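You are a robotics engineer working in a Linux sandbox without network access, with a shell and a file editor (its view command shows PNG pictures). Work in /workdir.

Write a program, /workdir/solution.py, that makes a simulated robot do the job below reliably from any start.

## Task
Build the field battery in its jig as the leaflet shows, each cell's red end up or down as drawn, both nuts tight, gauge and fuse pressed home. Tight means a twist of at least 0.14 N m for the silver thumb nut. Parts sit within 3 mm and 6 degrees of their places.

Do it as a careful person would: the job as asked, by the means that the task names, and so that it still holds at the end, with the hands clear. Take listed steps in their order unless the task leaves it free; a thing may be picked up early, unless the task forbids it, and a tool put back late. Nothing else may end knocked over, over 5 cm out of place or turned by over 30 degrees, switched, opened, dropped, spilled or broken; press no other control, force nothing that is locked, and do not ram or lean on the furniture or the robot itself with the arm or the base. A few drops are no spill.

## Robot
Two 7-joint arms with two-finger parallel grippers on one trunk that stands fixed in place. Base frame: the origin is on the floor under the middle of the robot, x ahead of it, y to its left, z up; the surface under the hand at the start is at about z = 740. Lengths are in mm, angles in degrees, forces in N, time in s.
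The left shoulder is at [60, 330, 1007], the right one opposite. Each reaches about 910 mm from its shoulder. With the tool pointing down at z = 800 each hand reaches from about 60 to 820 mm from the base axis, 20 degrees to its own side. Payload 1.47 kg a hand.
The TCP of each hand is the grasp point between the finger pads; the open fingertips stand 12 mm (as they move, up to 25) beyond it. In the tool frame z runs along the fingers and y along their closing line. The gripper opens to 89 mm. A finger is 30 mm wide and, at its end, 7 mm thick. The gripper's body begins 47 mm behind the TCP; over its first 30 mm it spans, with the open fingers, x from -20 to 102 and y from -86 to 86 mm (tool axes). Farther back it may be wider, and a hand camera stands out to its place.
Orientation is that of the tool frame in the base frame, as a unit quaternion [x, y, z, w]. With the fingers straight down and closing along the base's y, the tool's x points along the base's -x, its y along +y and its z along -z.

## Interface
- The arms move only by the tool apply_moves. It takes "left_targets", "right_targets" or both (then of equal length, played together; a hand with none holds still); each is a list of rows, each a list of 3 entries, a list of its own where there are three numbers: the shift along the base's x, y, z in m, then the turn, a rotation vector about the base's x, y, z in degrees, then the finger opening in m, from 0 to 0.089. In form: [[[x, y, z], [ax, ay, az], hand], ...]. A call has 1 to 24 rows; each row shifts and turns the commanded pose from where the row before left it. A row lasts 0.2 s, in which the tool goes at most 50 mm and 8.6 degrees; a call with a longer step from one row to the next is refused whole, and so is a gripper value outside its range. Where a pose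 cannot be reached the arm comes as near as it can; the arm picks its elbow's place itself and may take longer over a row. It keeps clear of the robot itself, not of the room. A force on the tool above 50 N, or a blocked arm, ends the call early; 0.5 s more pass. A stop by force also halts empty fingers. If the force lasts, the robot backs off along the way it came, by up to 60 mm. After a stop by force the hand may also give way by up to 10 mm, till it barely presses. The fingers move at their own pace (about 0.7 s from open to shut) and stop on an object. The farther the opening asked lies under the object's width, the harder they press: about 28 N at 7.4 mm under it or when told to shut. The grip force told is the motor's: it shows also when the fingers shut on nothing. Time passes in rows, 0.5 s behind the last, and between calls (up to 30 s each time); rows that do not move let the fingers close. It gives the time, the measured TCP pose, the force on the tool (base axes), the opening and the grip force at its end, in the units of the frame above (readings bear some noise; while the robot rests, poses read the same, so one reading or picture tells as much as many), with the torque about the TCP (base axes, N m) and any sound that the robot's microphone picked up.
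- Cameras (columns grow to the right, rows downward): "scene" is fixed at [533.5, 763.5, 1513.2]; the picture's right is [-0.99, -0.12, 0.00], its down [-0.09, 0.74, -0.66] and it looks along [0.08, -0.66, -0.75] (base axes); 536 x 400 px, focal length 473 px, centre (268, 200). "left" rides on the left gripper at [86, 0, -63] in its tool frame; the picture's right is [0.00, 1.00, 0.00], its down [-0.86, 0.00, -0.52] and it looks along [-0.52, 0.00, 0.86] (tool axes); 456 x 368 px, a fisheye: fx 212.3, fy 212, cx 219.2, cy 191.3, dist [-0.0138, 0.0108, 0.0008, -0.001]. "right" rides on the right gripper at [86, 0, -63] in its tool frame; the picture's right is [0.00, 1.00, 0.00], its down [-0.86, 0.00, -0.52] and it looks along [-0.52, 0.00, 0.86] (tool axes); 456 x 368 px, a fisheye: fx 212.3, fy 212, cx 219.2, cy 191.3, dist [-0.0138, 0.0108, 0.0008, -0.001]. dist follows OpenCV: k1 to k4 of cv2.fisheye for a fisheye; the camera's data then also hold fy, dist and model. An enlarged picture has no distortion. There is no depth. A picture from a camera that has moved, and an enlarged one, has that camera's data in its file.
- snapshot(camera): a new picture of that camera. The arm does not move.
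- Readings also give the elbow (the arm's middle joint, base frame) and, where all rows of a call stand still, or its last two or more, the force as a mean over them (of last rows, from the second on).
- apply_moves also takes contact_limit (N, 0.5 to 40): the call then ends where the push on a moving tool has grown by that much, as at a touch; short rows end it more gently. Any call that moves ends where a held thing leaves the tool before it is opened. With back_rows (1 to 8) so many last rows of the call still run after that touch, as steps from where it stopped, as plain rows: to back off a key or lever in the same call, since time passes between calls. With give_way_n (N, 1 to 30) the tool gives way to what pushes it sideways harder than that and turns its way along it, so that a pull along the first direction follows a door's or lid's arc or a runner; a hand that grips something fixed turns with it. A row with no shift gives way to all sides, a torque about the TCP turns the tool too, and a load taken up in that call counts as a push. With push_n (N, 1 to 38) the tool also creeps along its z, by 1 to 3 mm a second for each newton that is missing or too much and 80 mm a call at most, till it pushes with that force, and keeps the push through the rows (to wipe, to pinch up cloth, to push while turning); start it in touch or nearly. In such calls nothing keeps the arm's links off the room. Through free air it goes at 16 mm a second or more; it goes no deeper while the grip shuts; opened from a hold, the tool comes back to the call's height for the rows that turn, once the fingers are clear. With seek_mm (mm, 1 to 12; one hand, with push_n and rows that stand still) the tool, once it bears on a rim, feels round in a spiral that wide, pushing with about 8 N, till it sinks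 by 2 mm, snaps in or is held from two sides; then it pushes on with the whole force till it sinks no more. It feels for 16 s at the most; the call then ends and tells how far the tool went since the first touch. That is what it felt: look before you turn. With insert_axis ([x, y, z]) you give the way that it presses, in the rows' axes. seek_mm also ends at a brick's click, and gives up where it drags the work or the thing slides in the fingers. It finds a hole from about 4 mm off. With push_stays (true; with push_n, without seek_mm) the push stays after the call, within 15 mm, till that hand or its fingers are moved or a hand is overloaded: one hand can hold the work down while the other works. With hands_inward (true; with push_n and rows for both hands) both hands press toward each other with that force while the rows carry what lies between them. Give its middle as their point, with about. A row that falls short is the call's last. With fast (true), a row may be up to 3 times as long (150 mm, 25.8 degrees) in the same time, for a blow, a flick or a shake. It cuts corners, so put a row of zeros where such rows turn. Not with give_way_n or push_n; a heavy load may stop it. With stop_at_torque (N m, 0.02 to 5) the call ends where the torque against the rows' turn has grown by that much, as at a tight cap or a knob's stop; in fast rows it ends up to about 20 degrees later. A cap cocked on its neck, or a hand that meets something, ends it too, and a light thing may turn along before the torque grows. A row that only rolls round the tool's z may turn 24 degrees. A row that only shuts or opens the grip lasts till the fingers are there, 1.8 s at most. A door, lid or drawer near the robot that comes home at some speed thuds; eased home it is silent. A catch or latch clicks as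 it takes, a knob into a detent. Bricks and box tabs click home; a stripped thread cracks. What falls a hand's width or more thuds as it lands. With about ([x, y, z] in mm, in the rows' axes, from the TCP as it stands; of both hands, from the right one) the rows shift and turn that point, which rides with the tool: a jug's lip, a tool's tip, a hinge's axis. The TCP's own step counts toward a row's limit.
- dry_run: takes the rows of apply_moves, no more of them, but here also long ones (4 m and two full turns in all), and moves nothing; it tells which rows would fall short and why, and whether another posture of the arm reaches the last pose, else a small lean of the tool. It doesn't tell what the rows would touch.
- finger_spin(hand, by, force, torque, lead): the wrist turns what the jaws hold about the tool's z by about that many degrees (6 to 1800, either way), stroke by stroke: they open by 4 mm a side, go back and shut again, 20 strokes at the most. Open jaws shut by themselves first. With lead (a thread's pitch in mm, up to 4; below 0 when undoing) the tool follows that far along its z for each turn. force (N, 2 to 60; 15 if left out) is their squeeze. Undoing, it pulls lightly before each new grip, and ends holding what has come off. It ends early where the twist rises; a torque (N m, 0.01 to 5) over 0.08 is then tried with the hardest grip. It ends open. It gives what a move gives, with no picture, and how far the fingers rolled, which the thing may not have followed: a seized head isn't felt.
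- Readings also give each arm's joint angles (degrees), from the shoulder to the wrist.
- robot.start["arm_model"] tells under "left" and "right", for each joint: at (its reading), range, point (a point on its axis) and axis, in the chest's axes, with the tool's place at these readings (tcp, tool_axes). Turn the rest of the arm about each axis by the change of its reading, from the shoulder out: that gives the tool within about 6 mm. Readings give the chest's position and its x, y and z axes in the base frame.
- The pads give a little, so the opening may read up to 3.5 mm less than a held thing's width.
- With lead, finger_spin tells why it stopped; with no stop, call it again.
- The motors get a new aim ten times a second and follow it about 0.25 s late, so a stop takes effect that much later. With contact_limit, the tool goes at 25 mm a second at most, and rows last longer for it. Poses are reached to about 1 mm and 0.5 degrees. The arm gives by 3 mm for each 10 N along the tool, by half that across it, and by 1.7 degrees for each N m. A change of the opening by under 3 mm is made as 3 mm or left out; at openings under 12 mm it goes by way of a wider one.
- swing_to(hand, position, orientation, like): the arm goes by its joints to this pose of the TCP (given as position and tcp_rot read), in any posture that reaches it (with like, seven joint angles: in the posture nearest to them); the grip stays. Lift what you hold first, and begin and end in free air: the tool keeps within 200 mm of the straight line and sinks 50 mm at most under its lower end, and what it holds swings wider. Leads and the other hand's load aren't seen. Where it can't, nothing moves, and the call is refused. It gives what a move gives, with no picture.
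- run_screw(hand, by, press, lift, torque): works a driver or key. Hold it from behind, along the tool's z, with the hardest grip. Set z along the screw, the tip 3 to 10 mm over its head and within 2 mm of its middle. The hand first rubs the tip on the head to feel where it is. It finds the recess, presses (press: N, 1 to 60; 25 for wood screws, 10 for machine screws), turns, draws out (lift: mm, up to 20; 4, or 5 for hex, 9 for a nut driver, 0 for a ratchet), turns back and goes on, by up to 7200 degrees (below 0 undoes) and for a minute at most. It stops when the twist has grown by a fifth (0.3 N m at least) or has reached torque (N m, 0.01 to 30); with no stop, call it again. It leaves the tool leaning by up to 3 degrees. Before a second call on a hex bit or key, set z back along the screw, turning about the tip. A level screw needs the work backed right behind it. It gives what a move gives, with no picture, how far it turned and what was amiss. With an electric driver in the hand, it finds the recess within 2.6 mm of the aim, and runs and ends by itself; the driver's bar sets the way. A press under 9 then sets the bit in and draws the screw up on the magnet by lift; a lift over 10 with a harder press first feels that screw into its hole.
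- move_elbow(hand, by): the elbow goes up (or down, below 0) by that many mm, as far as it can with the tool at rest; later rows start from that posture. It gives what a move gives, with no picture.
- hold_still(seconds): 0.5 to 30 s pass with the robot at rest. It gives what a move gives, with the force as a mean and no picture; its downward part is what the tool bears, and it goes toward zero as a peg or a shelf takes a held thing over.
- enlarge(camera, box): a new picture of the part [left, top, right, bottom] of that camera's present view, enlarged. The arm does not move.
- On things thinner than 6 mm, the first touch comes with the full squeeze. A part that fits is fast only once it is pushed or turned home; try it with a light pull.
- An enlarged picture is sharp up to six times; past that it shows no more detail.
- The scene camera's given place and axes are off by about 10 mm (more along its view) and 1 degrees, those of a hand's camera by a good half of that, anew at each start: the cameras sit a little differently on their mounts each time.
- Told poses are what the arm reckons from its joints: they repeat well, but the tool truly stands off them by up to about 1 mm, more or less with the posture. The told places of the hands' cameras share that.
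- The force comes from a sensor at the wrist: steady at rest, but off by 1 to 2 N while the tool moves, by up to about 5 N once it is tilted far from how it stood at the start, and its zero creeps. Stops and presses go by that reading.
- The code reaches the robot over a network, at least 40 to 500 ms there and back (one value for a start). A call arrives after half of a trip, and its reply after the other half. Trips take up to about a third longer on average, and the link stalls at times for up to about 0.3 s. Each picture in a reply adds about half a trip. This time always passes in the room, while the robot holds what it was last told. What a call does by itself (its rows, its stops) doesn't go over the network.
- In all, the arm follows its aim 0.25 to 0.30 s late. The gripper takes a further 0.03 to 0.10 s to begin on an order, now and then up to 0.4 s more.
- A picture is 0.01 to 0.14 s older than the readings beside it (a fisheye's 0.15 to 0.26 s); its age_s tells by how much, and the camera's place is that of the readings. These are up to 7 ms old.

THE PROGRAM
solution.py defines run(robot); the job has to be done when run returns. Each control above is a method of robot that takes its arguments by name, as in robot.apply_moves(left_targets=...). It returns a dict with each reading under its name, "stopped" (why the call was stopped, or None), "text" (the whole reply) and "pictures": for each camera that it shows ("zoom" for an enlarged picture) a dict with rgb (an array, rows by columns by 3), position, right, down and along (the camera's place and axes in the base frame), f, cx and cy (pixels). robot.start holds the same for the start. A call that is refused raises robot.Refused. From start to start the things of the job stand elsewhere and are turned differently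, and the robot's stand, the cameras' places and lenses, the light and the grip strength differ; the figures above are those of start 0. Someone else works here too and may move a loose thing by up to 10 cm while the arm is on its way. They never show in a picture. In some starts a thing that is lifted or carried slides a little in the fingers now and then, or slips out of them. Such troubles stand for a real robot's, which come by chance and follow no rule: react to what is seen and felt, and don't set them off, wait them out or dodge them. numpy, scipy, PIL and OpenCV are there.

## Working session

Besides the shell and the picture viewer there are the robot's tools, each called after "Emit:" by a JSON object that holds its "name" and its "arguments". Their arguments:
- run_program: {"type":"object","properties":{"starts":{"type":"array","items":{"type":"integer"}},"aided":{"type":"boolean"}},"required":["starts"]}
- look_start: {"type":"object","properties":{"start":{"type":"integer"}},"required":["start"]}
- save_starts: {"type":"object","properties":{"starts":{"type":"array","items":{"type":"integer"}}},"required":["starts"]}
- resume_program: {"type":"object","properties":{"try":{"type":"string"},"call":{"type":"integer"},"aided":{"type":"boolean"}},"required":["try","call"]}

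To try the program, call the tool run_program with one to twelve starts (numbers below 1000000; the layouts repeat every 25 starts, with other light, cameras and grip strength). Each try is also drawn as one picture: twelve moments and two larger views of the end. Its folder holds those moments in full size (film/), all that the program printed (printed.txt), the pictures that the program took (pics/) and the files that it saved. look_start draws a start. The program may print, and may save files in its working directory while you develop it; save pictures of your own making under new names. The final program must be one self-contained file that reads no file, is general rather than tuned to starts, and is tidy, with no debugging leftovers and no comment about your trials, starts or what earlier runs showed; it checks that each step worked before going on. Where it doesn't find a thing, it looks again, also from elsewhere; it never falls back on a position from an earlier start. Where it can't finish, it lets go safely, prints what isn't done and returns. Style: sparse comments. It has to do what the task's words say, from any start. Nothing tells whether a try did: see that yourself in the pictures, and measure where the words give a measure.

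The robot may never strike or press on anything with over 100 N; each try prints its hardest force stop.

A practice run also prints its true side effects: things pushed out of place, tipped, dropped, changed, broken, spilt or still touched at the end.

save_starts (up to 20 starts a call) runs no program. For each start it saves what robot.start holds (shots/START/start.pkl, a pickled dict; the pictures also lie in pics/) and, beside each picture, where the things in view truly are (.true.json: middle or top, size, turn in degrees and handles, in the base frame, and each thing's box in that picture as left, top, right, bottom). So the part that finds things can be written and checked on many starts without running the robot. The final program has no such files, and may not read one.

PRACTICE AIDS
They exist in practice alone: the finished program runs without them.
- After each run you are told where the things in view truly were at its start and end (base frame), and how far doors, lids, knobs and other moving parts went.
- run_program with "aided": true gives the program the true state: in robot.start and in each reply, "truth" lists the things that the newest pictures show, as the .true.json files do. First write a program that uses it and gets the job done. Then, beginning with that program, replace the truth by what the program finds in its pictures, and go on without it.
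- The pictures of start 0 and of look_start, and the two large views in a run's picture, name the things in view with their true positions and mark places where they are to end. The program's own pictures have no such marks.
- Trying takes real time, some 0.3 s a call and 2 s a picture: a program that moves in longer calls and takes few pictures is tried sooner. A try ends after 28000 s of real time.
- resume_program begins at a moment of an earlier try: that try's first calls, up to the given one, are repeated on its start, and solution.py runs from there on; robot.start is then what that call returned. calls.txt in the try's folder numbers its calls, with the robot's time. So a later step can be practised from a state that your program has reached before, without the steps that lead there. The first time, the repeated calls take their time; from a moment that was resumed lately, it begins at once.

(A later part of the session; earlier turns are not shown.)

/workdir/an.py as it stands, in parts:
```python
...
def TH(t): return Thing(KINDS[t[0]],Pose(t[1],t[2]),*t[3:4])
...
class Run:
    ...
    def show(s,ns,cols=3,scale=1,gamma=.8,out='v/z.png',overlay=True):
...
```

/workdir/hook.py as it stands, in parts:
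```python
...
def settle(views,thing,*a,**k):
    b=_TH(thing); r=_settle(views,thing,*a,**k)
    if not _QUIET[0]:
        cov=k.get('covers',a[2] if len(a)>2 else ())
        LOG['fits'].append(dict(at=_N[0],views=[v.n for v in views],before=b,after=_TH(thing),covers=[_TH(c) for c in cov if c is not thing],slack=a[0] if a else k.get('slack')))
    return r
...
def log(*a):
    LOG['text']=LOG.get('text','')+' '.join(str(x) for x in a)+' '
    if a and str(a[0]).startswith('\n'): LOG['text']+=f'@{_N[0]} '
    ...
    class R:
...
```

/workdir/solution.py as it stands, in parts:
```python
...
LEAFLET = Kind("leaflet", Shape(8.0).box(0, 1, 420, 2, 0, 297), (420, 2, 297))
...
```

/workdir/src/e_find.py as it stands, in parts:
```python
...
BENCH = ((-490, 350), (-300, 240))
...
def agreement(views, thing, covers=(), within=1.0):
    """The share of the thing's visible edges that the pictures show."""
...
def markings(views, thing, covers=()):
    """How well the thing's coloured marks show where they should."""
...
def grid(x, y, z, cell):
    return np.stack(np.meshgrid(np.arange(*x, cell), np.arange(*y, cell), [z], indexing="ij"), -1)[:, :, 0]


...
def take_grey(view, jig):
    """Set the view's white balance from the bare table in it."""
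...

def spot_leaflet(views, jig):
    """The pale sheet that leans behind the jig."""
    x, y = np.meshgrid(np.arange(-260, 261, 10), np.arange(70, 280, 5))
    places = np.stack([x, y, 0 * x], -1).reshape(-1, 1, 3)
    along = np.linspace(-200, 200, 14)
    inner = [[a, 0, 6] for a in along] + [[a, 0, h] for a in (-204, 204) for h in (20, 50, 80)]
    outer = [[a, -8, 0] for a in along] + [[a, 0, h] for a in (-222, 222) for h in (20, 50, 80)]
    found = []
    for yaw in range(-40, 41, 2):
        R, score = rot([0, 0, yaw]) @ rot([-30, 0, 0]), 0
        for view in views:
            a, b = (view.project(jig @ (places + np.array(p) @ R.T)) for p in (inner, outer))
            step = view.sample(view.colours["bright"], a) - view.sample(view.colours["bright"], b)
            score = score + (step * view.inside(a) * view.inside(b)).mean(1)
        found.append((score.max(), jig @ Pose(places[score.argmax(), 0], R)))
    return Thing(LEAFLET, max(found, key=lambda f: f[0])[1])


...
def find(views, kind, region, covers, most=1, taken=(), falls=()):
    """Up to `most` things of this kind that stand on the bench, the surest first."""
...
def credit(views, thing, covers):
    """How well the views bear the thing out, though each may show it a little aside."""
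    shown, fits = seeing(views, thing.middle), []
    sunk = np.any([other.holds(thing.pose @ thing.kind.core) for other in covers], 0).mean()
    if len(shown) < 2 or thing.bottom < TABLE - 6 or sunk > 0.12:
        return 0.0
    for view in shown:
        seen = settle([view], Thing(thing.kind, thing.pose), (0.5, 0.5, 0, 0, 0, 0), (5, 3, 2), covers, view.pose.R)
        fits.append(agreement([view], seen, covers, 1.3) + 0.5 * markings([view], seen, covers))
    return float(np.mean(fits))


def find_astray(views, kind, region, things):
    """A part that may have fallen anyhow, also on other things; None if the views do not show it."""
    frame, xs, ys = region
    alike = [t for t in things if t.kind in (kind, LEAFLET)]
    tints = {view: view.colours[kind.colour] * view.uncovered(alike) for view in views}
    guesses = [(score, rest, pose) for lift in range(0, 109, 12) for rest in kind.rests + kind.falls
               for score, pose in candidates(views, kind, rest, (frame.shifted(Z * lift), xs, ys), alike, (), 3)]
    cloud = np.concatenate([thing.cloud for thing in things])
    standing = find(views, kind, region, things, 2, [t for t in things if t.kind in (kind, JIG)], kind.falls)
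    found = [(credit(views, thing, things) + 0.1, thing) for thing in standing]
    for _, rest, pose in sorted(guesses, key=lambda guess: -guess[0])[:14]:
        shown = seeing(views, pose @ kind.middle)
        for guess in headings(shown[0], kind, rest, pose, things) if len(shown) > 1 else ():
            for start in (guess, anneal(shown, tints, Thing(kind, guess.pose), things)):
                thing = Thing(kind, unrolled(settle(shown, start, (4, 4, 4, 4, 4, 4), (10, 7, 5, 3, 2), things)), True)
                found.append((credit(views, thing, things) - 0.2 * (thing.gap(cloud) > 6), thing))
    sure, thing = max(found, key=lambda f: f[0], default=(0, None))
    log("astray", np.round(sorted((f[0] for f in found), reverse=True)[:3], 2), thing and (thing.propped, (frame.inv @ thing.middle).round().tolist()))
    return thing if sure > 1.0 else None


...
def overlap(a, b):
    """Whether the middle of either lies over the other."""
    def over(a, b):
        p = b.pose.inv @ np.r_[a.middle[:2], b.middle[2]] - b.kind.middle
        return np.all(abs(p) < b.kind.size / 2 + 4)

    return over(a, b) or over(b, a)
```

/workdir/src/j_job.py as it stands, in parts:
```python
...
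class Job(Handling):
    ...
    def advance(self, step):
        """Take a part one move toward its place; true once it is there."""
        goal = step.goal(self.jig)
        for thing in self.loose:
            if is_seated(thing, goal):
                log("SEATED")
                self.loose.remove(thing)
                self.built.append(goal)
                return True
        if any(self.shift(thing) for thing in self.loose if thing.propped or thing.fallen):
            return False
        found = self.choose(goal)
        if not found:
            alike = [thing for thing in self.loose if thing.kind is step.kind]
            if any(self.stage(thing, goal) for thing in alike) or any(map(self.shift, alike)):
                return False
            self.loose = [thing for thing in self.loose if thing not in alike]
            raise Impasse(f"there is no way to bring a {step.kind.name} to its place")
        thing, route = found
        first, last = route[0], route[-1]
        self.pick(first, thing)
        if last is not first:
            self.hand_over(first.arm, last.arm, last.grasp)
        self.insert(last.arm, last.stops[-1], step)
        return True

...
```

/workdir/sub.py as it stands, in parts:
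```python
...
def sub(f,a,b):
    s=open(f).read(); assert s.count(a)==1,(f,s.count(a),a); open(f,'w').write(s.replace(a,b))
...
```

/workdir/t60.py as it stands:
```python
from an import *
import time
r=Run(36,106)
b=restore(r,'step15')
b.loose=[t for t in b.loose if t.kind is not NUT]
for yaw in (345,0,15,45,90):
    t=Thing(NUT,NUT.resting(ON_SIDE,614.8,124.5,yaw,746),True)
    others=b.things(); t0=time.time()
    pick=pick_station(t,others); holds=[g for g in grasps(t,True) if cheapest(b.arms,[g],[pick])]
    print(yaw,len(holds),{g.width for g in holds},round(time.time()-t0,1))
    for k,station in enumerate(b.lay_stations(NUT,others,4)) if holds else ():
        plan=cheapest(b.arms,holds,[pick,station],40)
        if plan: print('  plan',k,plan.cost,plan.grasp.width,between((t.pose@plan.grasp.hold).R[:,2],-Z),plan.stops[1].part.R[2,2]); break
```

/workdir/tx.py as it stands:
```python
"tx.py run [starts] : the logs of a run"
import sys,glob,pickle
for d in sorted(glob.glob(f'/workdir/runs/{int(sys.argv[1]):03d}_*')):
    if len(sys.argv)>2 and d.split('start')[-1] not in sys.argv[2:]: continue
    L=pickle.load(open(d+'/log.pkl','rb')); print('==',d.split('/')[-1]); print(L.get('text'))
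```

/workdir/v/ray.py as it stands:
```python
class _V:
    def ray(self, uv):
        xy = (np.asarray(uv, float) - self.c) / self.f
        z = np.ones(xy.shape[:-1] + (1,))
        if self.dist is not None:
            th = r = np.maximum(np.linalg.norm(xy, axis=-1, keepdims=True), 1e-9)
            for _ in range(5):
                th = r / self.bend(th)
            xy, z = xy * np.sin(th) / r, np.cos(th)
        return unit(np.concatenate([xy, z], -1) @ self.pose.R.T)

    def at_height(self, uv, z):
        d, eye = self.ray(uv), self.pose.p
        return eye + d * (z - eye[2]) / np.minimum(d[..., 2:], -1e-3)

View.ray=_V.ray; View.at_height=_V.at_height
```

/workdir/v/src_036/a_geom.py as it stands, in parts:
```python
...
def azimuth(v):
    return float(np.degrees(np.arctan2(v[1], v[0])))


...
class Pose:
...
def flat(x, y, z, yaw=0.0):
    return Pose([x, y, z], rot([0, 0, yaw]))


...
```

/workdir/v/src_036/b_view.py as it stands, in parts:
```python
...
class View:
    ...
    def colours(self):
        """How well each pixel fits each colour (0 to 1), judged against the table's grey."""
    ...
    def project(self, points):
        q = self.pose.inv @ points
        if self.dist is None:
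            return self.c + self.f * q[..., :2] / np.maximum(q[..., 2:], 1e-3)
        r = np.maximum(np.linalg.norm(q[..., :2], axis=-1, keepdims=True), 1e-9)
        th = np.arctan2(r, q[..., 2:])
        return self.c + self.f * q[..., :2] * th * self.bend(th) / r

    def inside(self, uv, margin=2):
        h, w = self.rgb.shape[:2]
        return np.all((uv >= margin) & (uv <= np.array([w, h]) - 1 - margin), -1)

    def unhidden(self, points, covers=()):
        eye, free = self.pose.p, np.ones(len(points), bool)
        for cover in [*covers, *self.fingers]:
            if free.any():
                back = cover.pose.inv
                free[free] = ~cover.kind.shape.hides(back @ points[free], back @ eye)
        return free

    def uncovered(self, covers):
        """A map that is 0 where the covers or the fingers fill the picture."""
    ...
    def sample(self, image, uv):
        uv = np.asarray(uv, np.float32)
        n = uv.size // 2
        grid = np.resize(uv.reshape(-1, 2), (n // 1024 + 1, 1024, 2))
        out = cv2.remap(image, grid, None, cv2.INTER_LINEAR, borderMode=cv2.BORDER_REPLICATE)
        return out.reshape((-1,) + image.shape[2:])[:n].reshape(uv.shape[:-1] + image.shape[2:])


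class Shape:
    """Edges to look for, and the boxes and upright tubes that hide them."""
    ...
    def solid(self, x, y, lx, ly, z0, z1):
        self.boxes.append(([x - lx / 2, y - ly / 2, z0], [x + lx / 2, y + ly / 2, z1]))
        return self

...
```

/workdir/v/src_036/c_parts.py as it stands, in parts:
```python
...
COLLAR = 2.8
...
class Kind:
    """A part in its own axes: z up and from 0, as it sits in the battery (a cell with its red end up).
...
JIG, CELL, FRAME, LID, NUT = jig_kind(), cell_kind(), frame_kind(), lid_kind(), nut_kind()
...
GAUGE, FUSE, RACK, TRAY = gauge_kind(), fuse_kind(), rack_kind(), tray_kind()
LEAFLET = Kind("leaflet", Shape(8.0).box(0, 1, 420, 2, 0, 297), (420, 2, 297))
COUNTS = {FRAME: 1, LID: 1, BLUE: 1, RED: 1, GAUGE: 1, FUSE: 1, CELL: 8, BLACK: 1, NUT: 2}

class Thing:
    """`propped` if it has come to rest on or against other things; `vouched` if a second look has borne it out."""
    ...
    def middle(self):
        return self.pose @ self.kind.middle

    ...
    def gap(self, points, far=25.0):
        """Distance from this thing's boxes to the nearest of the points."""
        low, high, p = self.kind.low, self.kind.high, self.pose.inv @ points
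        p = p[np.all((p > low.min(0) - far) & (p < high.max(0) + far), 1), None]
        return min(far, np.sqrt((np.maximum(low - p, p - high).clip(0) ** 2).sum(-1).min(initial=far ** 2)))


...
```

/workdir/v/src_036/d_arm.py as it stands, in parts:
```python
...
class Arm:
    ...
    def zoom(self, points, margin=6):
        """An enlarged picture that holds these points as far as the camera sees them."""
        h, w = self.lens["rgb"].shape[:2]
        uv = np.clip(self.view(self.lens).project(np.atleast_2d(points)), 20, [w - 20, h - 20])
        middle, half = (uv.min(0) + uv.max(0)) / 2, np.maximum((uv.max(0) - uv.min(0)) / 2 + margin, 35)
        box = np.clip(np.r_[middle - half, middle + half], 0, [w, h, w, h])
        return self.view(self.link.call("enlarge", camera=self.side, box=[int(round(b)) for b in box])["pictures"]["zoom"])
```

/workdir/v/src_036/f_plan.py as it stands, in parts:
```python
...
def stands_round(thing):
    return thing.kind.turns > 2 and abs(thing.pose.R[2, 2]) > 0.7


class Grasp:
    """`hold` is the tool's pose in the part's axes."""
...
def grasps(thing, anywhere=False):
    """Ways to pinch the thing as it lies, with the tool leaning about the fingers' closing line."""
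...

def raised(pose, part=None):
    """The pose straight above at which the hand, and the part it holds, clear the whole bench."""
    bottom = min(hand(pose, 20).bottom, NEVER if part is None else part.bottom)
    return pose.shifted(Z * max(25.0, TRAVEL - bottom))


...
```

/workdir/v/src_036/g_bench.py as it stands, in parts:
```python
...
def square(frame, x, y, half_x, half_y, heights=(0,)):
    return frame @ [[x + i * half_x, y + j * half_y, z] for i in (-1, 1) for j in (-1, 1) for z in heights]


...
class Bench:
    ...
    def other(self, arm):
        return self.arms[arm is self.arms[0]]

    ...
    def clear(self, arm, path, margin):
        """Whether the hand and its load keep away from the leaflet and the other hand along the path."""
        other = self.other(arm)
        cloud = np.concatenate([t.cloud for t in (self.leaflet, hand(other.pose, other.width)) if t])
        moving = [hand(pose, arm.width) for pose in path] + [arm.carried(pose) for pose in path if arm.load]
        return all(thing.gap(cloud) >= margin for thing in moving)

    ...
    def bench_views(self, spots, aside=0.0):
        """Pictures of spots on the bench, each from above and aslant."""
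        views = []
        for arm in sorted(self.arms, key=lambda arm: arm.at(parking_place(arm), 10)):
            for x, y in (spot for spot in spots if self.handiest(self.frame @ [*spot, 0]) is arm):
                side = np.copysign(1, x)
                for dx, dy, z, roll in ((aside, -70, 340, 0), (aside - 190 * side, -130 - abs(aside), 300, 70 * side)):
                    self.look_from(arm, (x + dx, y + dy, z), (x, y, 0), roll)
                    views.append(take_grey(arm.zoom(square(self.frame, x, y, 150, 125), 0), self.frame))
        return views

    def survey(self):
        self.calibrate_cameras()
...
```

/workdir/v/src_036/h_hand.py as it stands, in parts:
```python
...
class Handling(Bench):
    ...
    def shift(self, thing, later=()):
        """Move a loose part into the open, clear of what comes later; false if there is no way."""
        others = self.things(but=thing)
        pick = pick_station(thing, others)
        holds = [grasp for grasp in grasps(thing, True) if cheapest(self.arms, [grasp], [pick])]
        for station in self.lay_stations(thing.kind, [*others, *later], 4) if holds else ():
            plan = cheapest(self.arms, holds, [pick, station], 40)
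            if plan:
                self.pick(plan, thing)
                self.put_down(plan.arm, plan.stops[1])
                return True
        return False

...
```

View /workdir/v/z.png

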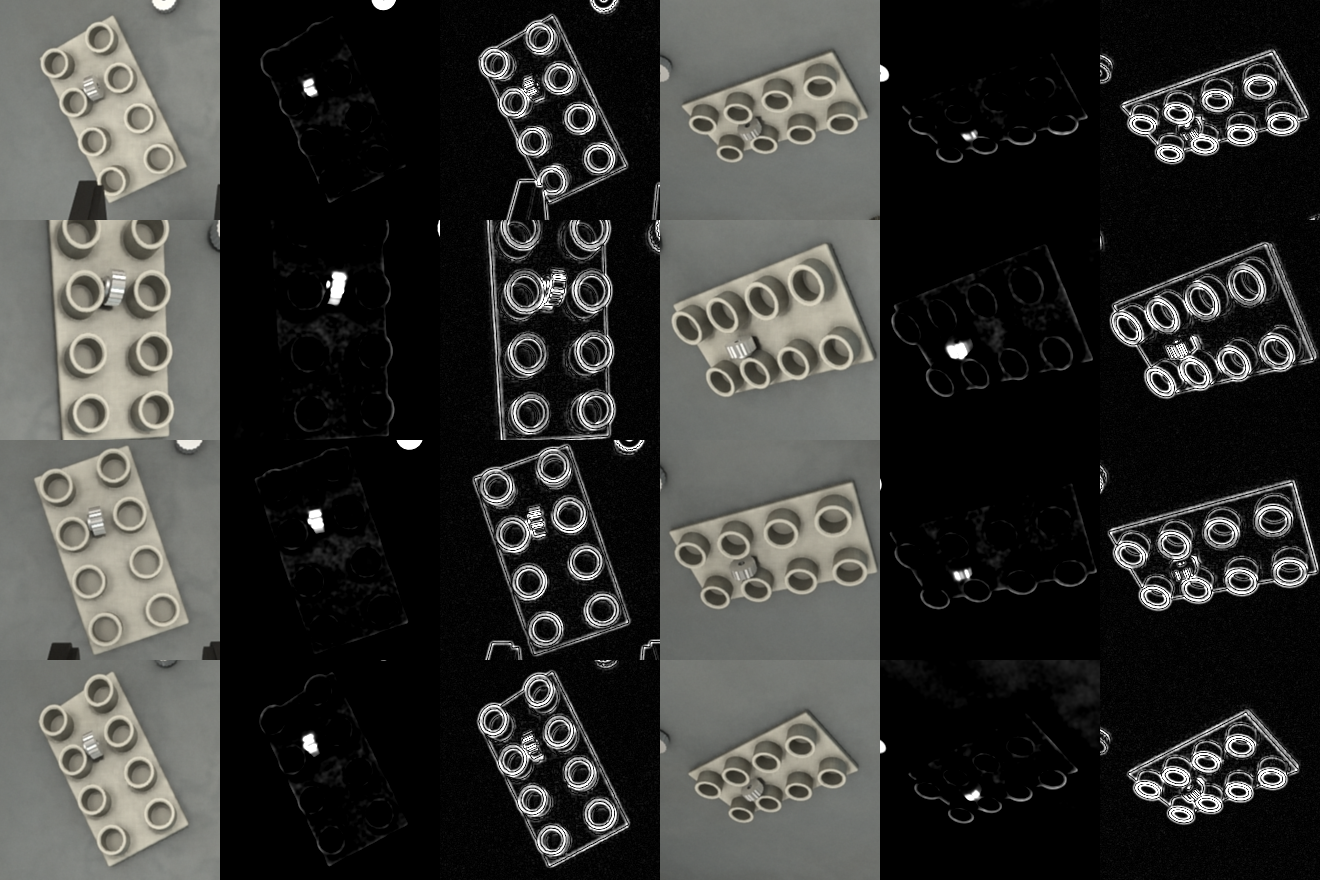

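```bash
cd /workdir; cat sub.py; cat resume.py probe2.py; cat src/a_geom.py | sed -n 1,80p; cat > e10.py <<'E'
from sub import *
sub(E,'''def spot_leaflet(views, jig):''','''def mute_rack(view, rack):
    """On the cream rack, let only what is whiter than the rack count as bright."""
    points = (rack.pose @ grid((-40, 40), (-75, 75), 6, 4.0)).reshape(-1, 3)
    uv = view.project(points)
    rgb = cv2.GaussianBlur(view.rgb.astype(np.float32), (0, 0), 1.2) + 10
    cream = view.sample(rgb, uv)[view.inside(uv) & view.unhidden(points)]
    if len(cream) > 40:
        rgb /= np.median(cream[cream.sum(1) >= np.median(cream.sum(1))], axis=0)
        white = np.clip(25 * np.log(rgb[..., 2] / rgb[..., 1]), 0, 1) * np.clip(5 * rgb.mean(-1) - 4, 0, 1)
        on_rack = cv2.erode(view.uncovered([rack]), np.ones((7, 7))) == 0
        view.colours["bright"][on_rack] = white[on_rack]


def spot_leaflet(views, jig):''')
sub(E,'''    for view in shown:
        seen = settle([view], Thing(thing.kind, thing.pose), (0.5, 0.5, 0, 0, 0, 0), (5, 3, 2), covers, view.pose.R)
        fits.append(agreement([view], seen, covers, 1.3) + 0.5 * markings([view], seen, covers))
''','''    among_cups = thing.kind is NUT and any(other.kind is RACK and overlap(thing, other) for other in covers)
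    for view in shown:
        seen = settle([view], Thing(thing.kind, thing.pose), (0.5, 0.5, 0, 0, 0, 0), (5, 3, 2), covers, view.pose.R)
        glint = view.sample(view.colours["bright"], view.project(seen.pose @ seen.kind.core)).mean()
        fits.append(agreement([view], seen, covers, 1.3) + (glint if among_cups else 0.5 * markings([view], seen, covers)))
''')
sub(G,'''                    views.append(take_grey(arm.zoom(square(self.frame, x, y, 150, 125), 0), self.frame))
''','''                    views.append(take_grey(arm.zoom(square(self.frame, x, y, 150, 125), 0), self.frame))
                    for rack in (thing for thing in self.fixed if thing.kind is RACK):
                        mute_rack(views[-1], rack)
''')
sub(F,'''def raised(pose, part=None):''','''def crown_grasps(thing):
    """Ways to pinch a nut that stands on its edge by the top of its head alone."""
    if thing.kind is not NUT or stands_round(thing):
        return []
    pose = thing.levelled
    head = pose @ (Z * (COLLAR + NUT.size[2]) / 2)
    crown = Thing(CROWN, flat(*head[:2], head[2] + NUT.size[0] / 2 - CROWN.size[2], azimuth(pose.R[:, 2])))
    return [Grasp(pose.inv @ crown.pose @ g.hold, g.width, g.cost + 8) for g in grasps(crown) if g.width == CROWN.size[0]]


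def raised(pose, part=None):''')
sub(P,'''COUNTS = {''','''CROWN = Kind("crown of a nut", Shape().solid(0, 0, 10, 14, 0, 5.4), (10, 14, 5.4))
COUNTS = {''')
sub(H,'''for grasp in grasps(thing, True) if cheapest''','''for grasp in grasps(thing, True) + crown_grasps(thing) if cheapest''')
E
python e10.py && ./mk.sh hook.py probe.py; cat dev.py | head -20
```

```text
A,B,P,D,E,F,G,H='src/a_geom.py src/b_view.py src/c_parts.py src/d_arm.py src/e_find.py src/f_plan.py src/g_bench.py src/h_hand.py'.split(); I,J='src/i_nuts.py','src/j_job.py'
def sub(f,a,b):
    s=open(f).read(); assert s.count(a)==1,(f,s.count(a),a); open(f,'w').write(s.replace(a,b))
def cut(f,a,b,new):
    "replace from the start of a up to the start of b"
    s=open(f).read(); i=s.index(a); j=s.index(b,i+1) if b else len(s); open(f,'w').write(s[:i]+new+s[j:])
"resume.py probe run:start:call:steps ... -> solution.py with the states of those marks built in"
from an import *
def plain(x): return x.tolist() if isinstance(x,(np.ndarray,np.generic)) else {k:plain(v) for k,v in x.items()} if isinstance(x,dict) else [plain(v) for v in x] if isinstance(x,(list,tuple)) else x
S=[]
for a in sys.argv[2:]:
    run,start,n,steps=map(int,a.split(':'))
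    r=Run(run,start); m=[m for m in r.marks if m['n']==n][-1]
    st=dict(r.log['start']); st.pop('truth',None); st['pictures']=r.log['lens']
    last=[c['reply'] for k,c in r.calls.items() if k<=m['n'] and 'left_position' in c.get('reply',{})][-1]; last={k:v for k,v in last.items() if k not in('truth','text')}
    S.append(plain(dict(start=st,mark=m,last=last,steps=steps)))
open('v/state.py','w').write('\n_ALL='+repr(S)+'\n')
os.system(f'./mk.sh hook.py v/state.py {sys.argv[1]}')
def run(robot):
    global _RES
    s=robot.start
    _RES=_ALL[0] if len(_ALL)==1 or 'left_position' not in s else min(_ALL,key=lambda R:sum(norm(np.subtract(R['last'][k],s[k])) for k in('left_position','right_position')))
    b,k=begin(robot); print('resumed',_RES['mark']['n'],k)
    try:
        if _RES['mark']['tag']=='trouble':
            last=[a for a in b.arms if not a.at(parking_place(a),10)][0]
            kind=[x for x in COUNTS if b.missing(x)]
            b.recover(Astray(Thing(kind[0],last.pose),'resumed') if kind else Trouble())
        for i,(name,task) in list(enumerate(b.tasks()))[k:k+_RES['steps']]:
            task(); b.done=i+1; note(f'step{i}',b)
        print('DONE')
    except Trouble as e: print('GAVE UP at',len(b.built),e); log('\nGAVE UP',e); note('end',b)
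    except Exception:
        import traceback; log('\n',traceback.format_exc()); note('end',b); print('CRASH',traceback.format_exc()[-300:]); return
    dump(); print(LOG['text'][-1500:])
_persevere=Job.persevere
def _short(self,action,*a):
    n=[0]
    def act(*a):
        n[0]+=1
        if n[0]>7: raise SystemError('enough')
        return action(*a)
    return _persevere(self,act,*a)
Job.persevere=_short
from contextlib import suppress
from copy import copy
from functools import cache, cached_property, partial
from itertools import cycle

import cv2
import numpy as np
from scipy.spatial.transform import Rotation

X, Y, Z = np.eye(3)


# ---------------------------------------------------------------- geometry

def rot(v):
    return Rotation.from_rotvec(np.radians(v)).as_matrix()


def rotvec(R):
    return np.degrees(Rotation.from_matrix(R).as_rotvec())


def unit(v):
    v = np.asarray(v, float)
    return v / np.maximum(np.linalg.norm(v, axis=-1, keepdims=True), 1e-9)


def norm(v):
    return float(np.linalg.norm(v))


def wrap(angle, period=360):
    return (angle + period / 2) % period - period / 2


def azimuth(v):
    return float(np.degrees(np.arctan2(v[1], v[0])))


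def between(a, b):
    return float(np.degrees(np.arccos(np.clip(unit(a) @ unit(b), -1, 1))))


class Pose:
    def __init__(self, p=(0, 0, 0), R=None):
        self.p = np.array(p, float)
        self.R = np.eye(3) if R is None else np.array(R, float)

    def __matmul__(self, other):
        if isinstance(other, Pose):
            return Pose(self.p + self.R @ other.p, self.R @ other.R)
        return np.asarray(other, float) @ self.R.T + self.p

    @property
    def inv(self):
        return Pose(-self.R.T @ self.p, self.R.T)

    @property
    def yaw(self):
        return azimuth(self.R[:, 0])

    def shifted(self, d):
        return Pose(self.p + d, self.R)

    def nudged(self, v):
        """Moved by six numbers (mm, degrees) in its own axes."""
        return self @ Pose(v[:3], rot(v[3:6]))

    def __repr__(self):
        return f"{np.round(self.p, 1).tolist()} {np.round(rotvec(self.R), 1).tolist()}"


def flat(x, y, z, yaw=0.0):
    return Pose([x, y, z], rot([0, 0, yaw]))


def tool(p, yaw=0.0, tilt=0.0):
    """Fingers down, camera on the side `yaw`; tilt swings the fingers toward the camera's side."""
    return Pose(p, rot([0, 0, yaw]) @ rot([0, -tilt, 0]) @ np.diag([1.0, -1, -1]))

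import glob,pickle,sys,os,json,time
for f in sorted(glob.glob('/workdir/src/*.py')): exec(compile(open(f).read(),f,'exec'))
def log(*a): print(*a,end=' ')
def note(*a): pass
from mont import mont,save,load
np.set_printoptions(precision=2,suppress=True,linewidth=200)
def rundir(n,s=''): return glob.glob(f'/workdir/runs/{n:03d}*{s}')[0] if s=='' else f'/workdir/runs/{n:03d}_start{s}'
def getlog(n,s=''): return pickle.load(open(rundir(n,s)+'/log.pkl','rb'))
def draw(view,things,scale=2,covers=(),gamma=1,label=None):
    im=cv2.resize((255*(view.rgb/255.)**gamma).astype(np.uint8),None,fx=scale,fy=scale,interpolation=cv2.INTER_CUBIC)
    for t in things:
        P,uv,n=visible_edges(view,t,covers)
        for u in uv: cv2.circle(im,tuple(np.round(((u+.5)*scale-.5)*8).astype(int)),5,(0,255,255),-1,cv2.LINE_AA,3)
    if label: cv2.putText(im,label,(3,14),0,.5,(255,255,0),1)
    return im
def ortho(view,pose,xr,yr,res=0.25):
    xs=np.arange(xr[0],xr[1],res); ys=np.arange(yr[1],yr[0],-res)
    G=np.stack(np.meshgrid(xs,ys),-1); G=np.concatenate([G,0*G[...,:1]],-1)
    return cv2.remap(view.rgb,view.project(pose@G).astype(np.float32),None,cv2.INTER_CUBIC)
```

```bash
cd /workdir; cat > t63.py <<'E'
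from an import *
from multiprocessing import Pool
r=Run(36,106)
st=[m for m in r.marks if m['n']==465][0]['state']
things=[TH(t) for k in('fixed','loose','built') for t in st[k]]
rack=[t for t in things if t.kind is RACK][0]; frame=Pose(*st['frame'])
def V(n):
    v=take_grey(r.view(n),frame); mute_rack(v,rack); return v
def say(t): return t and (t.middle.round(1).tolist(),t.pose.R[:,2].round(2).tolist(),t.propped)
def one(a):
    t0=time.time()
    if isinstance(a,dict):
        t=find_astray([V(n) for n in a['views']],NUT,(Pose(*a['region'][0]),*a['region'][1:]),things); return a['views'],say(t),round(time.time()-t0)
    ts=find([V(n) for n in a],NUT,(frame,*BENCH),[t for t in things if t.kind is not NUT],2,[t for t in things if t.kind in(JIG,NUT)],NUT.falls)
    return a,[say(t) for t in ts],round(time.time()-t0)
ns=list(r.V)
jobs=r.log['astray'][1:]+[dict(r.log['astray'][2],views=[495,497])]+[[n for n in ns if a<n<=b] for a,b in((493,520),(546,573),(573,600))]
with Pool(4) as p:
    for o in p.map(one,jobs): print('\n',o)
E
python t63.py; sed -i 's/grasps(t,True) if/grasps(t,True)+crown_grasps(t) if/' t60.py; python t60.py
```

```text
nut1.76 astray [1.49 1.46 1.46] (False, [-232.0, -97.0, 17.0]) nut1.60 astray [1.37 1.36 1.36] (True, [-233.0, -96.0, 16.0]) nut1.50 nut1.42 nut1.65 astray [1.43 1.42 1.41] (True, [-231.0, -98.0, 19.0]) nut1.49 nut1.36 nut1.61 astray [1.3  1.27 1.27] (True, [-228.0, -98.0, 30.0]) nut1.53 nut1.39 
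 ([471, 473], ([611.4, 122.3, 770.0], [-0.73, 0.68, 0.01], True), 26)

 ([475, 477], ([612.5, 125.2, 759.5], [0.21, 0.97, 0.15], True), 23)

 ([491, 493], ([612.7, 125.3, 756.7], [-0.25, -0.97, 0.0], False), 28)

 ([495, 497], ([615.0, 126.6, 756.0], [-0.15, -0.97, -0.19], True), 24)

 ([495, 497, 499, 501, 503, 505, 510, 512, 514, 516, 518, 520], [([613.0, 124.2, 756.7], [-0.19, -0.98, 0.0], False), ([681.8, -0.8, 746.0], [0.0, 0.0, 1.0], False)], 10)

 ([548, 550, 552, 554, 556, 558, 563, 565, 567, 569, 571, 573], [([613.7, 124.7, 756.7], [-0.21, -0.98, 0.0], False), ([732.5, -17.3, 750.7], [-0.08, 1.0, 0.0], False)], 8)

 ([575, 577, 579, 581, 583, 585, 590, 592, 594, 596, 598, 600], [([612.9, 124.3, 756.7], [-0.2, -0.98, 0.0], False), ([972.5, 303.6, 750.7], [-0.59, 0.81, 0.0], False)], 7)
345 17 {np.float64(10.0)} 2.7
  plan 4 13.00316004233864 10.0 0.0 2.220446049250313e-16
0 25 {np.float64(10.0), np.float64(21.4)} 2.8
  plan 4 8.196564270916696 21.4 45.00000000000001 2.220446049250313e-16
15 28 {np.float64(10.0), np.float64(21.4)} 3.0
  plan 4 9.880999042703689 21.4 39.99999999999999 2.220446049250313e-16
45 28 {np.float64(10.0)} 2.3
  plan 4 13.105505796114349 10.0 14.999999999999996 2.220446049250313e-16
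90 32 {np.float64(10.0), np.float64(12.0)} 3.0
  plan 4 10.100345692867 12.0 50.0 2.220446049250313e-16
```

```bash
cd /workdir; cat > e11.py <<'E'
from sub import *
sub(J,'''            self.loose = [thing for thing in self.loose if thing not in alike]
''','''            self.loose = [thing for thing in self.loose if thing not in alike]
            self.doubted += [thing for thing in alike if thing.fallen and not thing.vouched]
''')
E
python e11.py; cat > t64.py <<'E'
exec(open('t63.py').read().split('def one')[0])
from multiprocessing import Pool
_c=credit; ALL=[]
def credit(v,t,c):
    x=_c(v,t,c); ALL.append((round(x,2),say(t),round(t.gap(np.concatenate([k.cloud for k in c])),1))); return x
def log(*a): pass
def one(a):
    ALL.clear(); t=find_astray([V(n) for n in a['views']],NUT,(Pose(*a['region'][0]),*a['region'][1:]),things)
    return a['views'],[x for x in ALL if not x[1][2]]+sorted(ALL,key=lambda x:-x[0])[:7]
with Pool(4) as p:
    for o in p.map(one,r.log['astray'][1:]+[dict(r.log['astray'][2],views=[495,497])]): print(o[0],*o[1],sep='\n   ')
E
python t64.py
```

```text
nut1.60 astray [1.37 1.36 1.36] (True, [-233.0, -96.0, 16.0]) nut1.65 astray [1.43 1.42 1.41] (True, [-231.0, -98.0, 19.0]) nut1.61 astray [1.3  1.27 1.27] (True, [-228.0, -98.0, 30.0]) nut1.76 astray [1.49 1.46 1.46] (False, [-232.0, -97.0, 17.0]) [471, 473]
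[475, 477]
[491, 493]
[495, 497]
```

```bash
cd /workdir; sed -i 's/^def log(\*a): pass/import dev; dev.credit=credit; dev.log=lambda *a:None/' t64.py; python t64.py
```

```text
[471, 473]
   (1.09, ([611.7, 125.9, 756.7], [0.02, -1.0, 0.0], False), np.float64(0.0))
   (1.3, ([611.4, 122.3, 770.0], [-0.73, 0.68, 0.01], True), np.float64(0.9))
   (1.27, ([613.0, 127.4, 757.8], [-0.11, -0.95, -0.3], True), np.float64(0.0))
   (1.27, ([612.9, 127.4, 757.9], [-0.11, -0.95, -0.3], True), np.float64(0.0))
   (1.26, ([615.9, 126.6, 754.5], [-0.23, -0.95, -0.22], True), np.float64(0.0))
   (1.24, ([613.0, 127.8, 757.5], [-0.07, -0.96, -0.28], True), np.float64(0.0))
   (1.21, ([612.0, 125.3, 759.1], [-0.31, 0.94, 0.18], True), np.float64(0.0))
   (1.21, ([615.2, 128.3, 756.0], [-0.04, 0.83, 0.55], True), np.float64(0.0))
[475, 477]
   (1.29, ([611.1, 123.8, 756.7], [0.22, 0.98, 0.0], False), np.float64(0.0))
   (1.43, ([612.5, 125.2, 759.5], [0.21, 0.97, 0.15], True), np.float64(0.0))
   (1.42, ([612.7, 125.0, 759.5], [0.08, 0.99, 0.09], True), np.float64(0.8))
   (1.41, ([608.6, 126.8, 763.2], [-0.32, -0.93, 0.18], True), np.float64(0.8))
   (1.41, ([612.4, 125.2, 759.6], [0.21, 0.97, 0.14], True), np.float64(0.0))
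   (1.41, ([608.7, 126.7, 763.2], [-0.34, -0.92, 0.2], True), np.float64(0.8))
   (1.41, ([612.0, 125.2, 760.2], [0.24, 0.96, 0.11], True), np.float64(0.5))
   (1.4, ([608.6, 126.8, 763.2], [-0.32, -0.93, 0.18], True), np.float64(0.8))
[491, 493]
   (1.39, ([612.7, 125.3, 756.7], [-0.25, -0.97, 0.0], False), np.float64(0.0))
   (1.46, ([614.9, 124.9, 755.7], [-0.22, -0.97, -0.05], True), np.float64(0.0))
   (1.46, ([614.9, 124.9, 755.7], [-0.23, -0.97, -0.06], True), np.float64(0.0))
   (1.46, ([614.9, 124.9, 755.7], [-0.22, -0.97, -0.06], True), np.float64(0.0))
   (1.45, ([614.9, 124.9, 755.7], [-0.23, -0.97, -0.06], True), np.float64(0.0))
   (1.45, ([614.9, 124.9, 755.7], [-0.23, -0.97, -0.06], True), np.float64(0.0))
   (1.44, ([614.9, 124.9, 755.7], [-0.21, -0.98, -0.05], True), np.float64(0.0))
   (1.44, ([614.9, 124.9, 755.8], [-0.21, -0.98, -0.06], True), np.float64(0.0))
[495, 497]
   (1.26, ([612.0, 126.7, 756.7], [-0.09, -1.0, 0.0], False), np.float64(0.0))
   (1.37, ([615.0, 126.6, 756.0], [-0.15, -0.97, -0.19], True), np.float64(0.0))
   (1.36, ([613.4, 125.7, 757.9], [-0.31, 0.95, 0.05], True), np.float64(0.0))
   (1.35, ([613.6, 125.9, 757.8], [-0.32, 0.95, 0.04], True), np.float64(0.0))
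   (1.35, ([613.5, 125.8, 758.0], [-0.36, 0.93, 0.01], True), np.float64(0.0))
   (1.34, ([614.9, 126.7, 756.2], [-0.18, -0.96, -0.21], True), np.float64(0.0))
   (1.33, ([614.4, 126.6, 756.7], [-0.13, -0.97, -0.22], True), np.float64(0.0))
   (1.33, ([615.2, 126.7, 755.9], [-0.19, -0.96, -0.2], True), np.float64(0.0))
```

```bash
cd /workdir; cat > e12.py <<'E'
from sub import *
sub(E,'''    alike = [t for t in things if t.kind in (kind, LEAFLET)]
    tints =''','''    standing = find(views, kind, region, things, 2, [t for t in things if t.kind in (kind, JIG)], kind.falls)
    found = [(credit(views, thing, things) + 0.1, thing) for thing in standing]
    plain = kind is NUT and any(sure > 1.1 for sure, _ in found)
    alike = [t for t in things if t.kind in (kind, LEAFLET)]
    tints =''')
sub(E,'''    standing = find(views, kind, region, things, 2, [t for t in things if t.kind in (kind, JIG)], kind.falls)
    found = [(credit(views, thing, things) + 0.1, thing) for thing in standing]
    for _, rest, pose in sorted(guesses, key=lambda guess: -guess[0])[:14]:''','''    for _, rest, pose in () if plain else sorted(guesses, key=lambda guess: -guess[0])[:14]:''')
E
python e12.py; grep -n "def find_astray" -A24 src/e_find.py; python t63.py | tail -14; python resume.py probe2.py 36:106:465:2; python -c "import ast;ast.parse(open('solution.py').read())"; sed -n 460,468p runs/036_start106/calls.txt | cut -c1-150
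```

```text
349:def find_astray(views, kind, region, things):
350-    """A part that may have fallen anyhow, also on other things; None if the views do not show it."""
351-    frame, xs, ys = region
352-    standing = find(views, kind, region, things, 2, [t for t in things if t.kind in (kind, JIG)], kind.falls)
353-    found = [(credit(views, thing, things) + 0.1, thing) for thing in standing]
354-    plain = kind is NUT and any(sure > 1.1 for sure, _ in found)
355-    alike = [t for t in things if t.kind in (kind, LEAFLET)]
356-    tints = {view: view.colours[kind.colour] * view.uncovered(alike) for view in views}
357-    guesses = [(score, rest, pose) for lift in range(0, 109, 12) for rest in kind.rests + kind.falls
358-               for score, pose in candidates(views, kind, rest, (frame.shifted(Z * lift), xs, ys), alike, (), 3)]
359-    cloud = np.concatenate([thing.cloud for thing in things])
360-    for _, rest, pose in () if plain else sorted(guesses, key=lambda guess: -guess[0])[:14]:
361-        shown = seeing(views, pose @ kind.middle)
362-        for guess in headings(shown[0], kind, rest, pose, things) if len(shown) > 1 else ():
363-            for start in (guess, anneal(shown, tints, Thing(kind, guess.pose), things)):
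364-                thing = Thing(kind, unrolled(settle(shown, start, (4, 4, 4, 4, 4, 4), (10, 7, 5, 3, 2), things)), True)
365-                found.append((credit(views, thing, things) - 0.2 * (thing.gap(cloud) > 6), thing))
366-    sure, thing = max(found, key=lambda f: f[0], default=(0, None))
367-    log("astray", np.round(sorted((f[0] for f in found), reverse=True)[:3], 2), thing and (thing.propped, (frame.inv @ thing.middle).round().tolist()))
368-    return thing if sure > 1.0 else None
369-
370-
371-def other_way_round(view, thing, covers):
372-    """The thing with its ends exchanged or upside down, if the view shows it so; else None."""
373-    def merit(t):
nut1.76 astray [1.49] (False, [-232.0, -97.0, 17.0]) nut1.61 astray [1.19] (False, [-232.0, -99.0, 17.0]) nut1.49 nut1.36 nut1.60 astray [1.36] (False, [-233.0, -99.0, 17.0]) nut1.53 nut1.39 nut1.65 astray [1.39] (False, [-230.0, -99.0, 17.0]) nut1.50 nut1.42 
 ([471, 473], ([611.7, 125.9, 756.7], [0.02, -1.0, 0.0], False), 10)

 ([475, 477], ([611.1, 123.8, 756.7], [0.22, 0.98, 0.0], False), 11)

 ([491, 493], ([612.7, 125.3, 756.7], [-0.25, -0.97, 0.0], False), 12)

 ([495, 497], ([612.0, 126.7, 756.7], [-0.09, -1.0, 0.0], False), 11)

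 ([495, 497, 499, 501, 503, 505, 510, 512, 514, 516, 518, 520], [([613.0, 124.2, 756.7], [-0.19, -0.98, 0.0], False), ([681.8, -0.8, 746.0], [0.0, 0.0, 1.0], False)], 7)

 ([548, 550, 552, 554, 556, 558, 563, 565, 567, 569, 571, 573], [([613.7, 124.7, 756.7], [-0.21, -0.98, 0.0], False), ([732.5, -17.3, 750.7], [-0.08, 1.0, 0.0], False)], 9)

 ([575, 577, 579, 581, 583, 585, 590, 592, 594, 596, 598, 600], [([612.9, 124.3, 756.7], [-0.2, -0.98, 0.0], False), ([972.5, 303.6, 750.7], [-0.59, 0.81, 0.0], False)], 8)
460 831.0 s apply_moves
461 832.2 s apply_moves
462 832.4 s enlarge
463 833.9 s apply_moves
464 835.9 s apply_moves
465 837.6 s apply_moves
466 838.8 s apply_moves
467 841.8 s swing_to
468 843.1 s apply_moves
```

Emit:
{"name": "resume_program", "arguments": {"try": "036_start106", "call": 465}}

```text
start 106: the program ran to its end; ended at 1082 s after 80 calls; force stops 0; side effects: none; picture: runs/037_start106/film.png
truly, at the start (base frame, mm): lithium cell middle [460.0, 159.0, 772.0], turned -73.0 degrees; lithium cell middle [732.0, 152.0, 772.0], turned -79.0 degrees; lithium cell middle [613.0, 146.0, 778.0], turned -96.0 degrees; lithium cell middle [781.0, 92.0, 772.0], turned 46.0 degrees; lithium cell middle [562.0, 168.0, 778.0], turned 14.0 degrees; lithium cell middle [599.0, 250.0, 772.0], turned -145.0 degrees; lithium cell middle [780.0, 136.0, 772.0], turned 14.0 degrees; lithium cell middle [648.0, 94.0, 778.0], turned -96.0 degrees; orange frame middle [531.0, -89.0, 749.0], turned -100.0 degrees; red contact block middle [409.0, -269.0, 747.0], turned 106.0 degrees; blue contact block middle [494.0, -288.0, 747.0], turned -79.0 degrees; black contact block middle [489.0, -375.0, 747.0], turned 171.0 degrees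; pack lid middle [447.0, -74.0, 749.0], turned -103.0 degrees; silver thumb nut middle [516.0, 202.0, 746.0], turned 64.0 degrees; silver thumb nut middle [646.0, 28.0, 746.0], turned -50.0 degrees; pack fuse middle [376.0, -117.0, 743.0], turned 178.0 degrees
truly, at the end (base frame, mm): lithium cell middle [684.0, -72.0, 780.0], turned -43.0 degrees; lithium cell middle [653.0, -65.0, 780.0], turned -79.0 degrees; lithium cell middle [645.0, -100.0, 780.0], turned -95.0 degrees; lithium cell middle [629.0, -170.0, 780.0], turned 171.0 degrees; lithium cell middle [668.0, -142.0, 780.0], turned -1.0 degrees; lithium cell middle [638.0, -136.0, 780.0], turned -145.0 degrees; lithium cell middle [660.0, -178.0, 780.0], turned -99.0 degrees; lithium cell middle [676.0, -107.0, 780.0], turned -51.0 degrees; orange frame middle [657.0, -121.0, 809.0], turned -103.0 degrees; red contact block middle [668.0, -68.0, 820.0], turned 77.0 degrees; blue contact block middle [657.0, -120.0, 820.0], turned 77.0 degrees; black contact block middle [645.0, -173.0, 820.0], turned -103.0 degrees; pack lid middle [656.0, -122.0, 836.0], turned -102.0 degrees; silver thumb nut middle [615.0, 125.0, 756.0], turned -13.0 degrees; silver thumb nut middle [646.0, 28.0, 746.0], turned -50.0 degrees; pack fuse middle [376.0, -117.0, 743.0], turned 178.0 degrees
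resumed 465 15
CRASH ine 2338, in _short
    return _persevere(self,act,*a)
  File "solution.py", line 2148, in persevere
    if action(*arguments):
       ~~~~~~^^^^^^^^^^^^
  File "solution.py", line 2336, in act
    if n[0]>7: raise SystemError('enough')
               ^^^^^^^^^^^^^^^^^^^^^^^^^^^
SystemError: enough
```

```bash
cd /workdir; python tx.py 37 106; cat > t58.py <<'E'
from an import *
r=Run(37,106)
print([(m['tag'],m['n']) for m in r.marks], list(r.V))
r.show(list(r.V)[:12],4,.8)
E
python t58.py
```

```text
== 037_start106
nut1.59 astray [1.39] (False, [-232.0, -98.0, 17.0]) 
pick nut left 8.0 tilt 30 @473 s0.45 
TROUBLE the nut is not as it was @475 nut1.61 astray [1.23] (False, [-232.0, -99.0, 17.0]) 
pick nut left 8.2 tilt 30 @479 s0.51 
TROUBLE the nut is not as it was @481 nut1.64 astray [1.53] (False, [-231.0, -97.0, 17.0]) 
pick nut left 9.8 tilt 30 @485 s0.47 
TROUBLE the nut is not as it was @487 nut1.74 astray [1.46] (False, [-230.0, -96.0, 17.0]) 
pick nut left 8.5 tilt 30 @491 s0.43 
TROUBLE the nut is not as it was @493 nut1.59 astray [1.28] (False, [-232.0, -98.0, 17.0]) 
pick nut left 8.4 tilt 30 @497 s0.49 
TROUBLE the nut is not as it was @499 nut2.25 nut1.55 astray [1.51 1.35] (False, [-144.0, -42.0, 6.0]) 
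search @503 gau2.10 fus1.63 nut1.53 
pick nut left 8.7 tilt 30 @530 s0.46 
TROUBLE the nut is not as it was @535 nut1.75 astray [1.37] (False, [-230.0, -96.0, 17.0]) 
pick nut left 8.3 tilt 30 @539 s0.42 
TROUBLE the nut is not as it was @541 nut1.55 astray [1.29] (False, [-233.0, -95.0, 17.0]) 
 Traceback (most recent call last):
  File "solution.py", line 2325, in run
    task(); b.done=i+1; note(f'step{i}',b)
    ~~~~^^
  File "solution.py", line 2338, in _short
    return _persevere(self,act,*a)
  File "solution.py", line 2148, in persevere
    if action(*arguments):
       ~~~~~~^^^^^^^^^^^^
  File "solution.py", line 2336, in act
    if n[0]>7: raise SystemError('enough')
               ^^^^^^^^^^^^^^^^^^^^^^^^^^^
SystemError: enough
 @545 
[('survey', 465), ('trouble', 475), ('trouble', 481), ('trouble', 487), ('trouble', 493), ('trouble', 499), ('trouble', 535), ('trouble', 541), ('end', 545)] [471, 473, 475, 477, 479, 481, 483, 485, 487, 489, 491, 493, 495, 497, 499, 501, 503, 505, 507, 509, 511, 513, 515, 520, 522, 524, 526, 528, 530, 535, 537, 539, 541, 543, 545]
```

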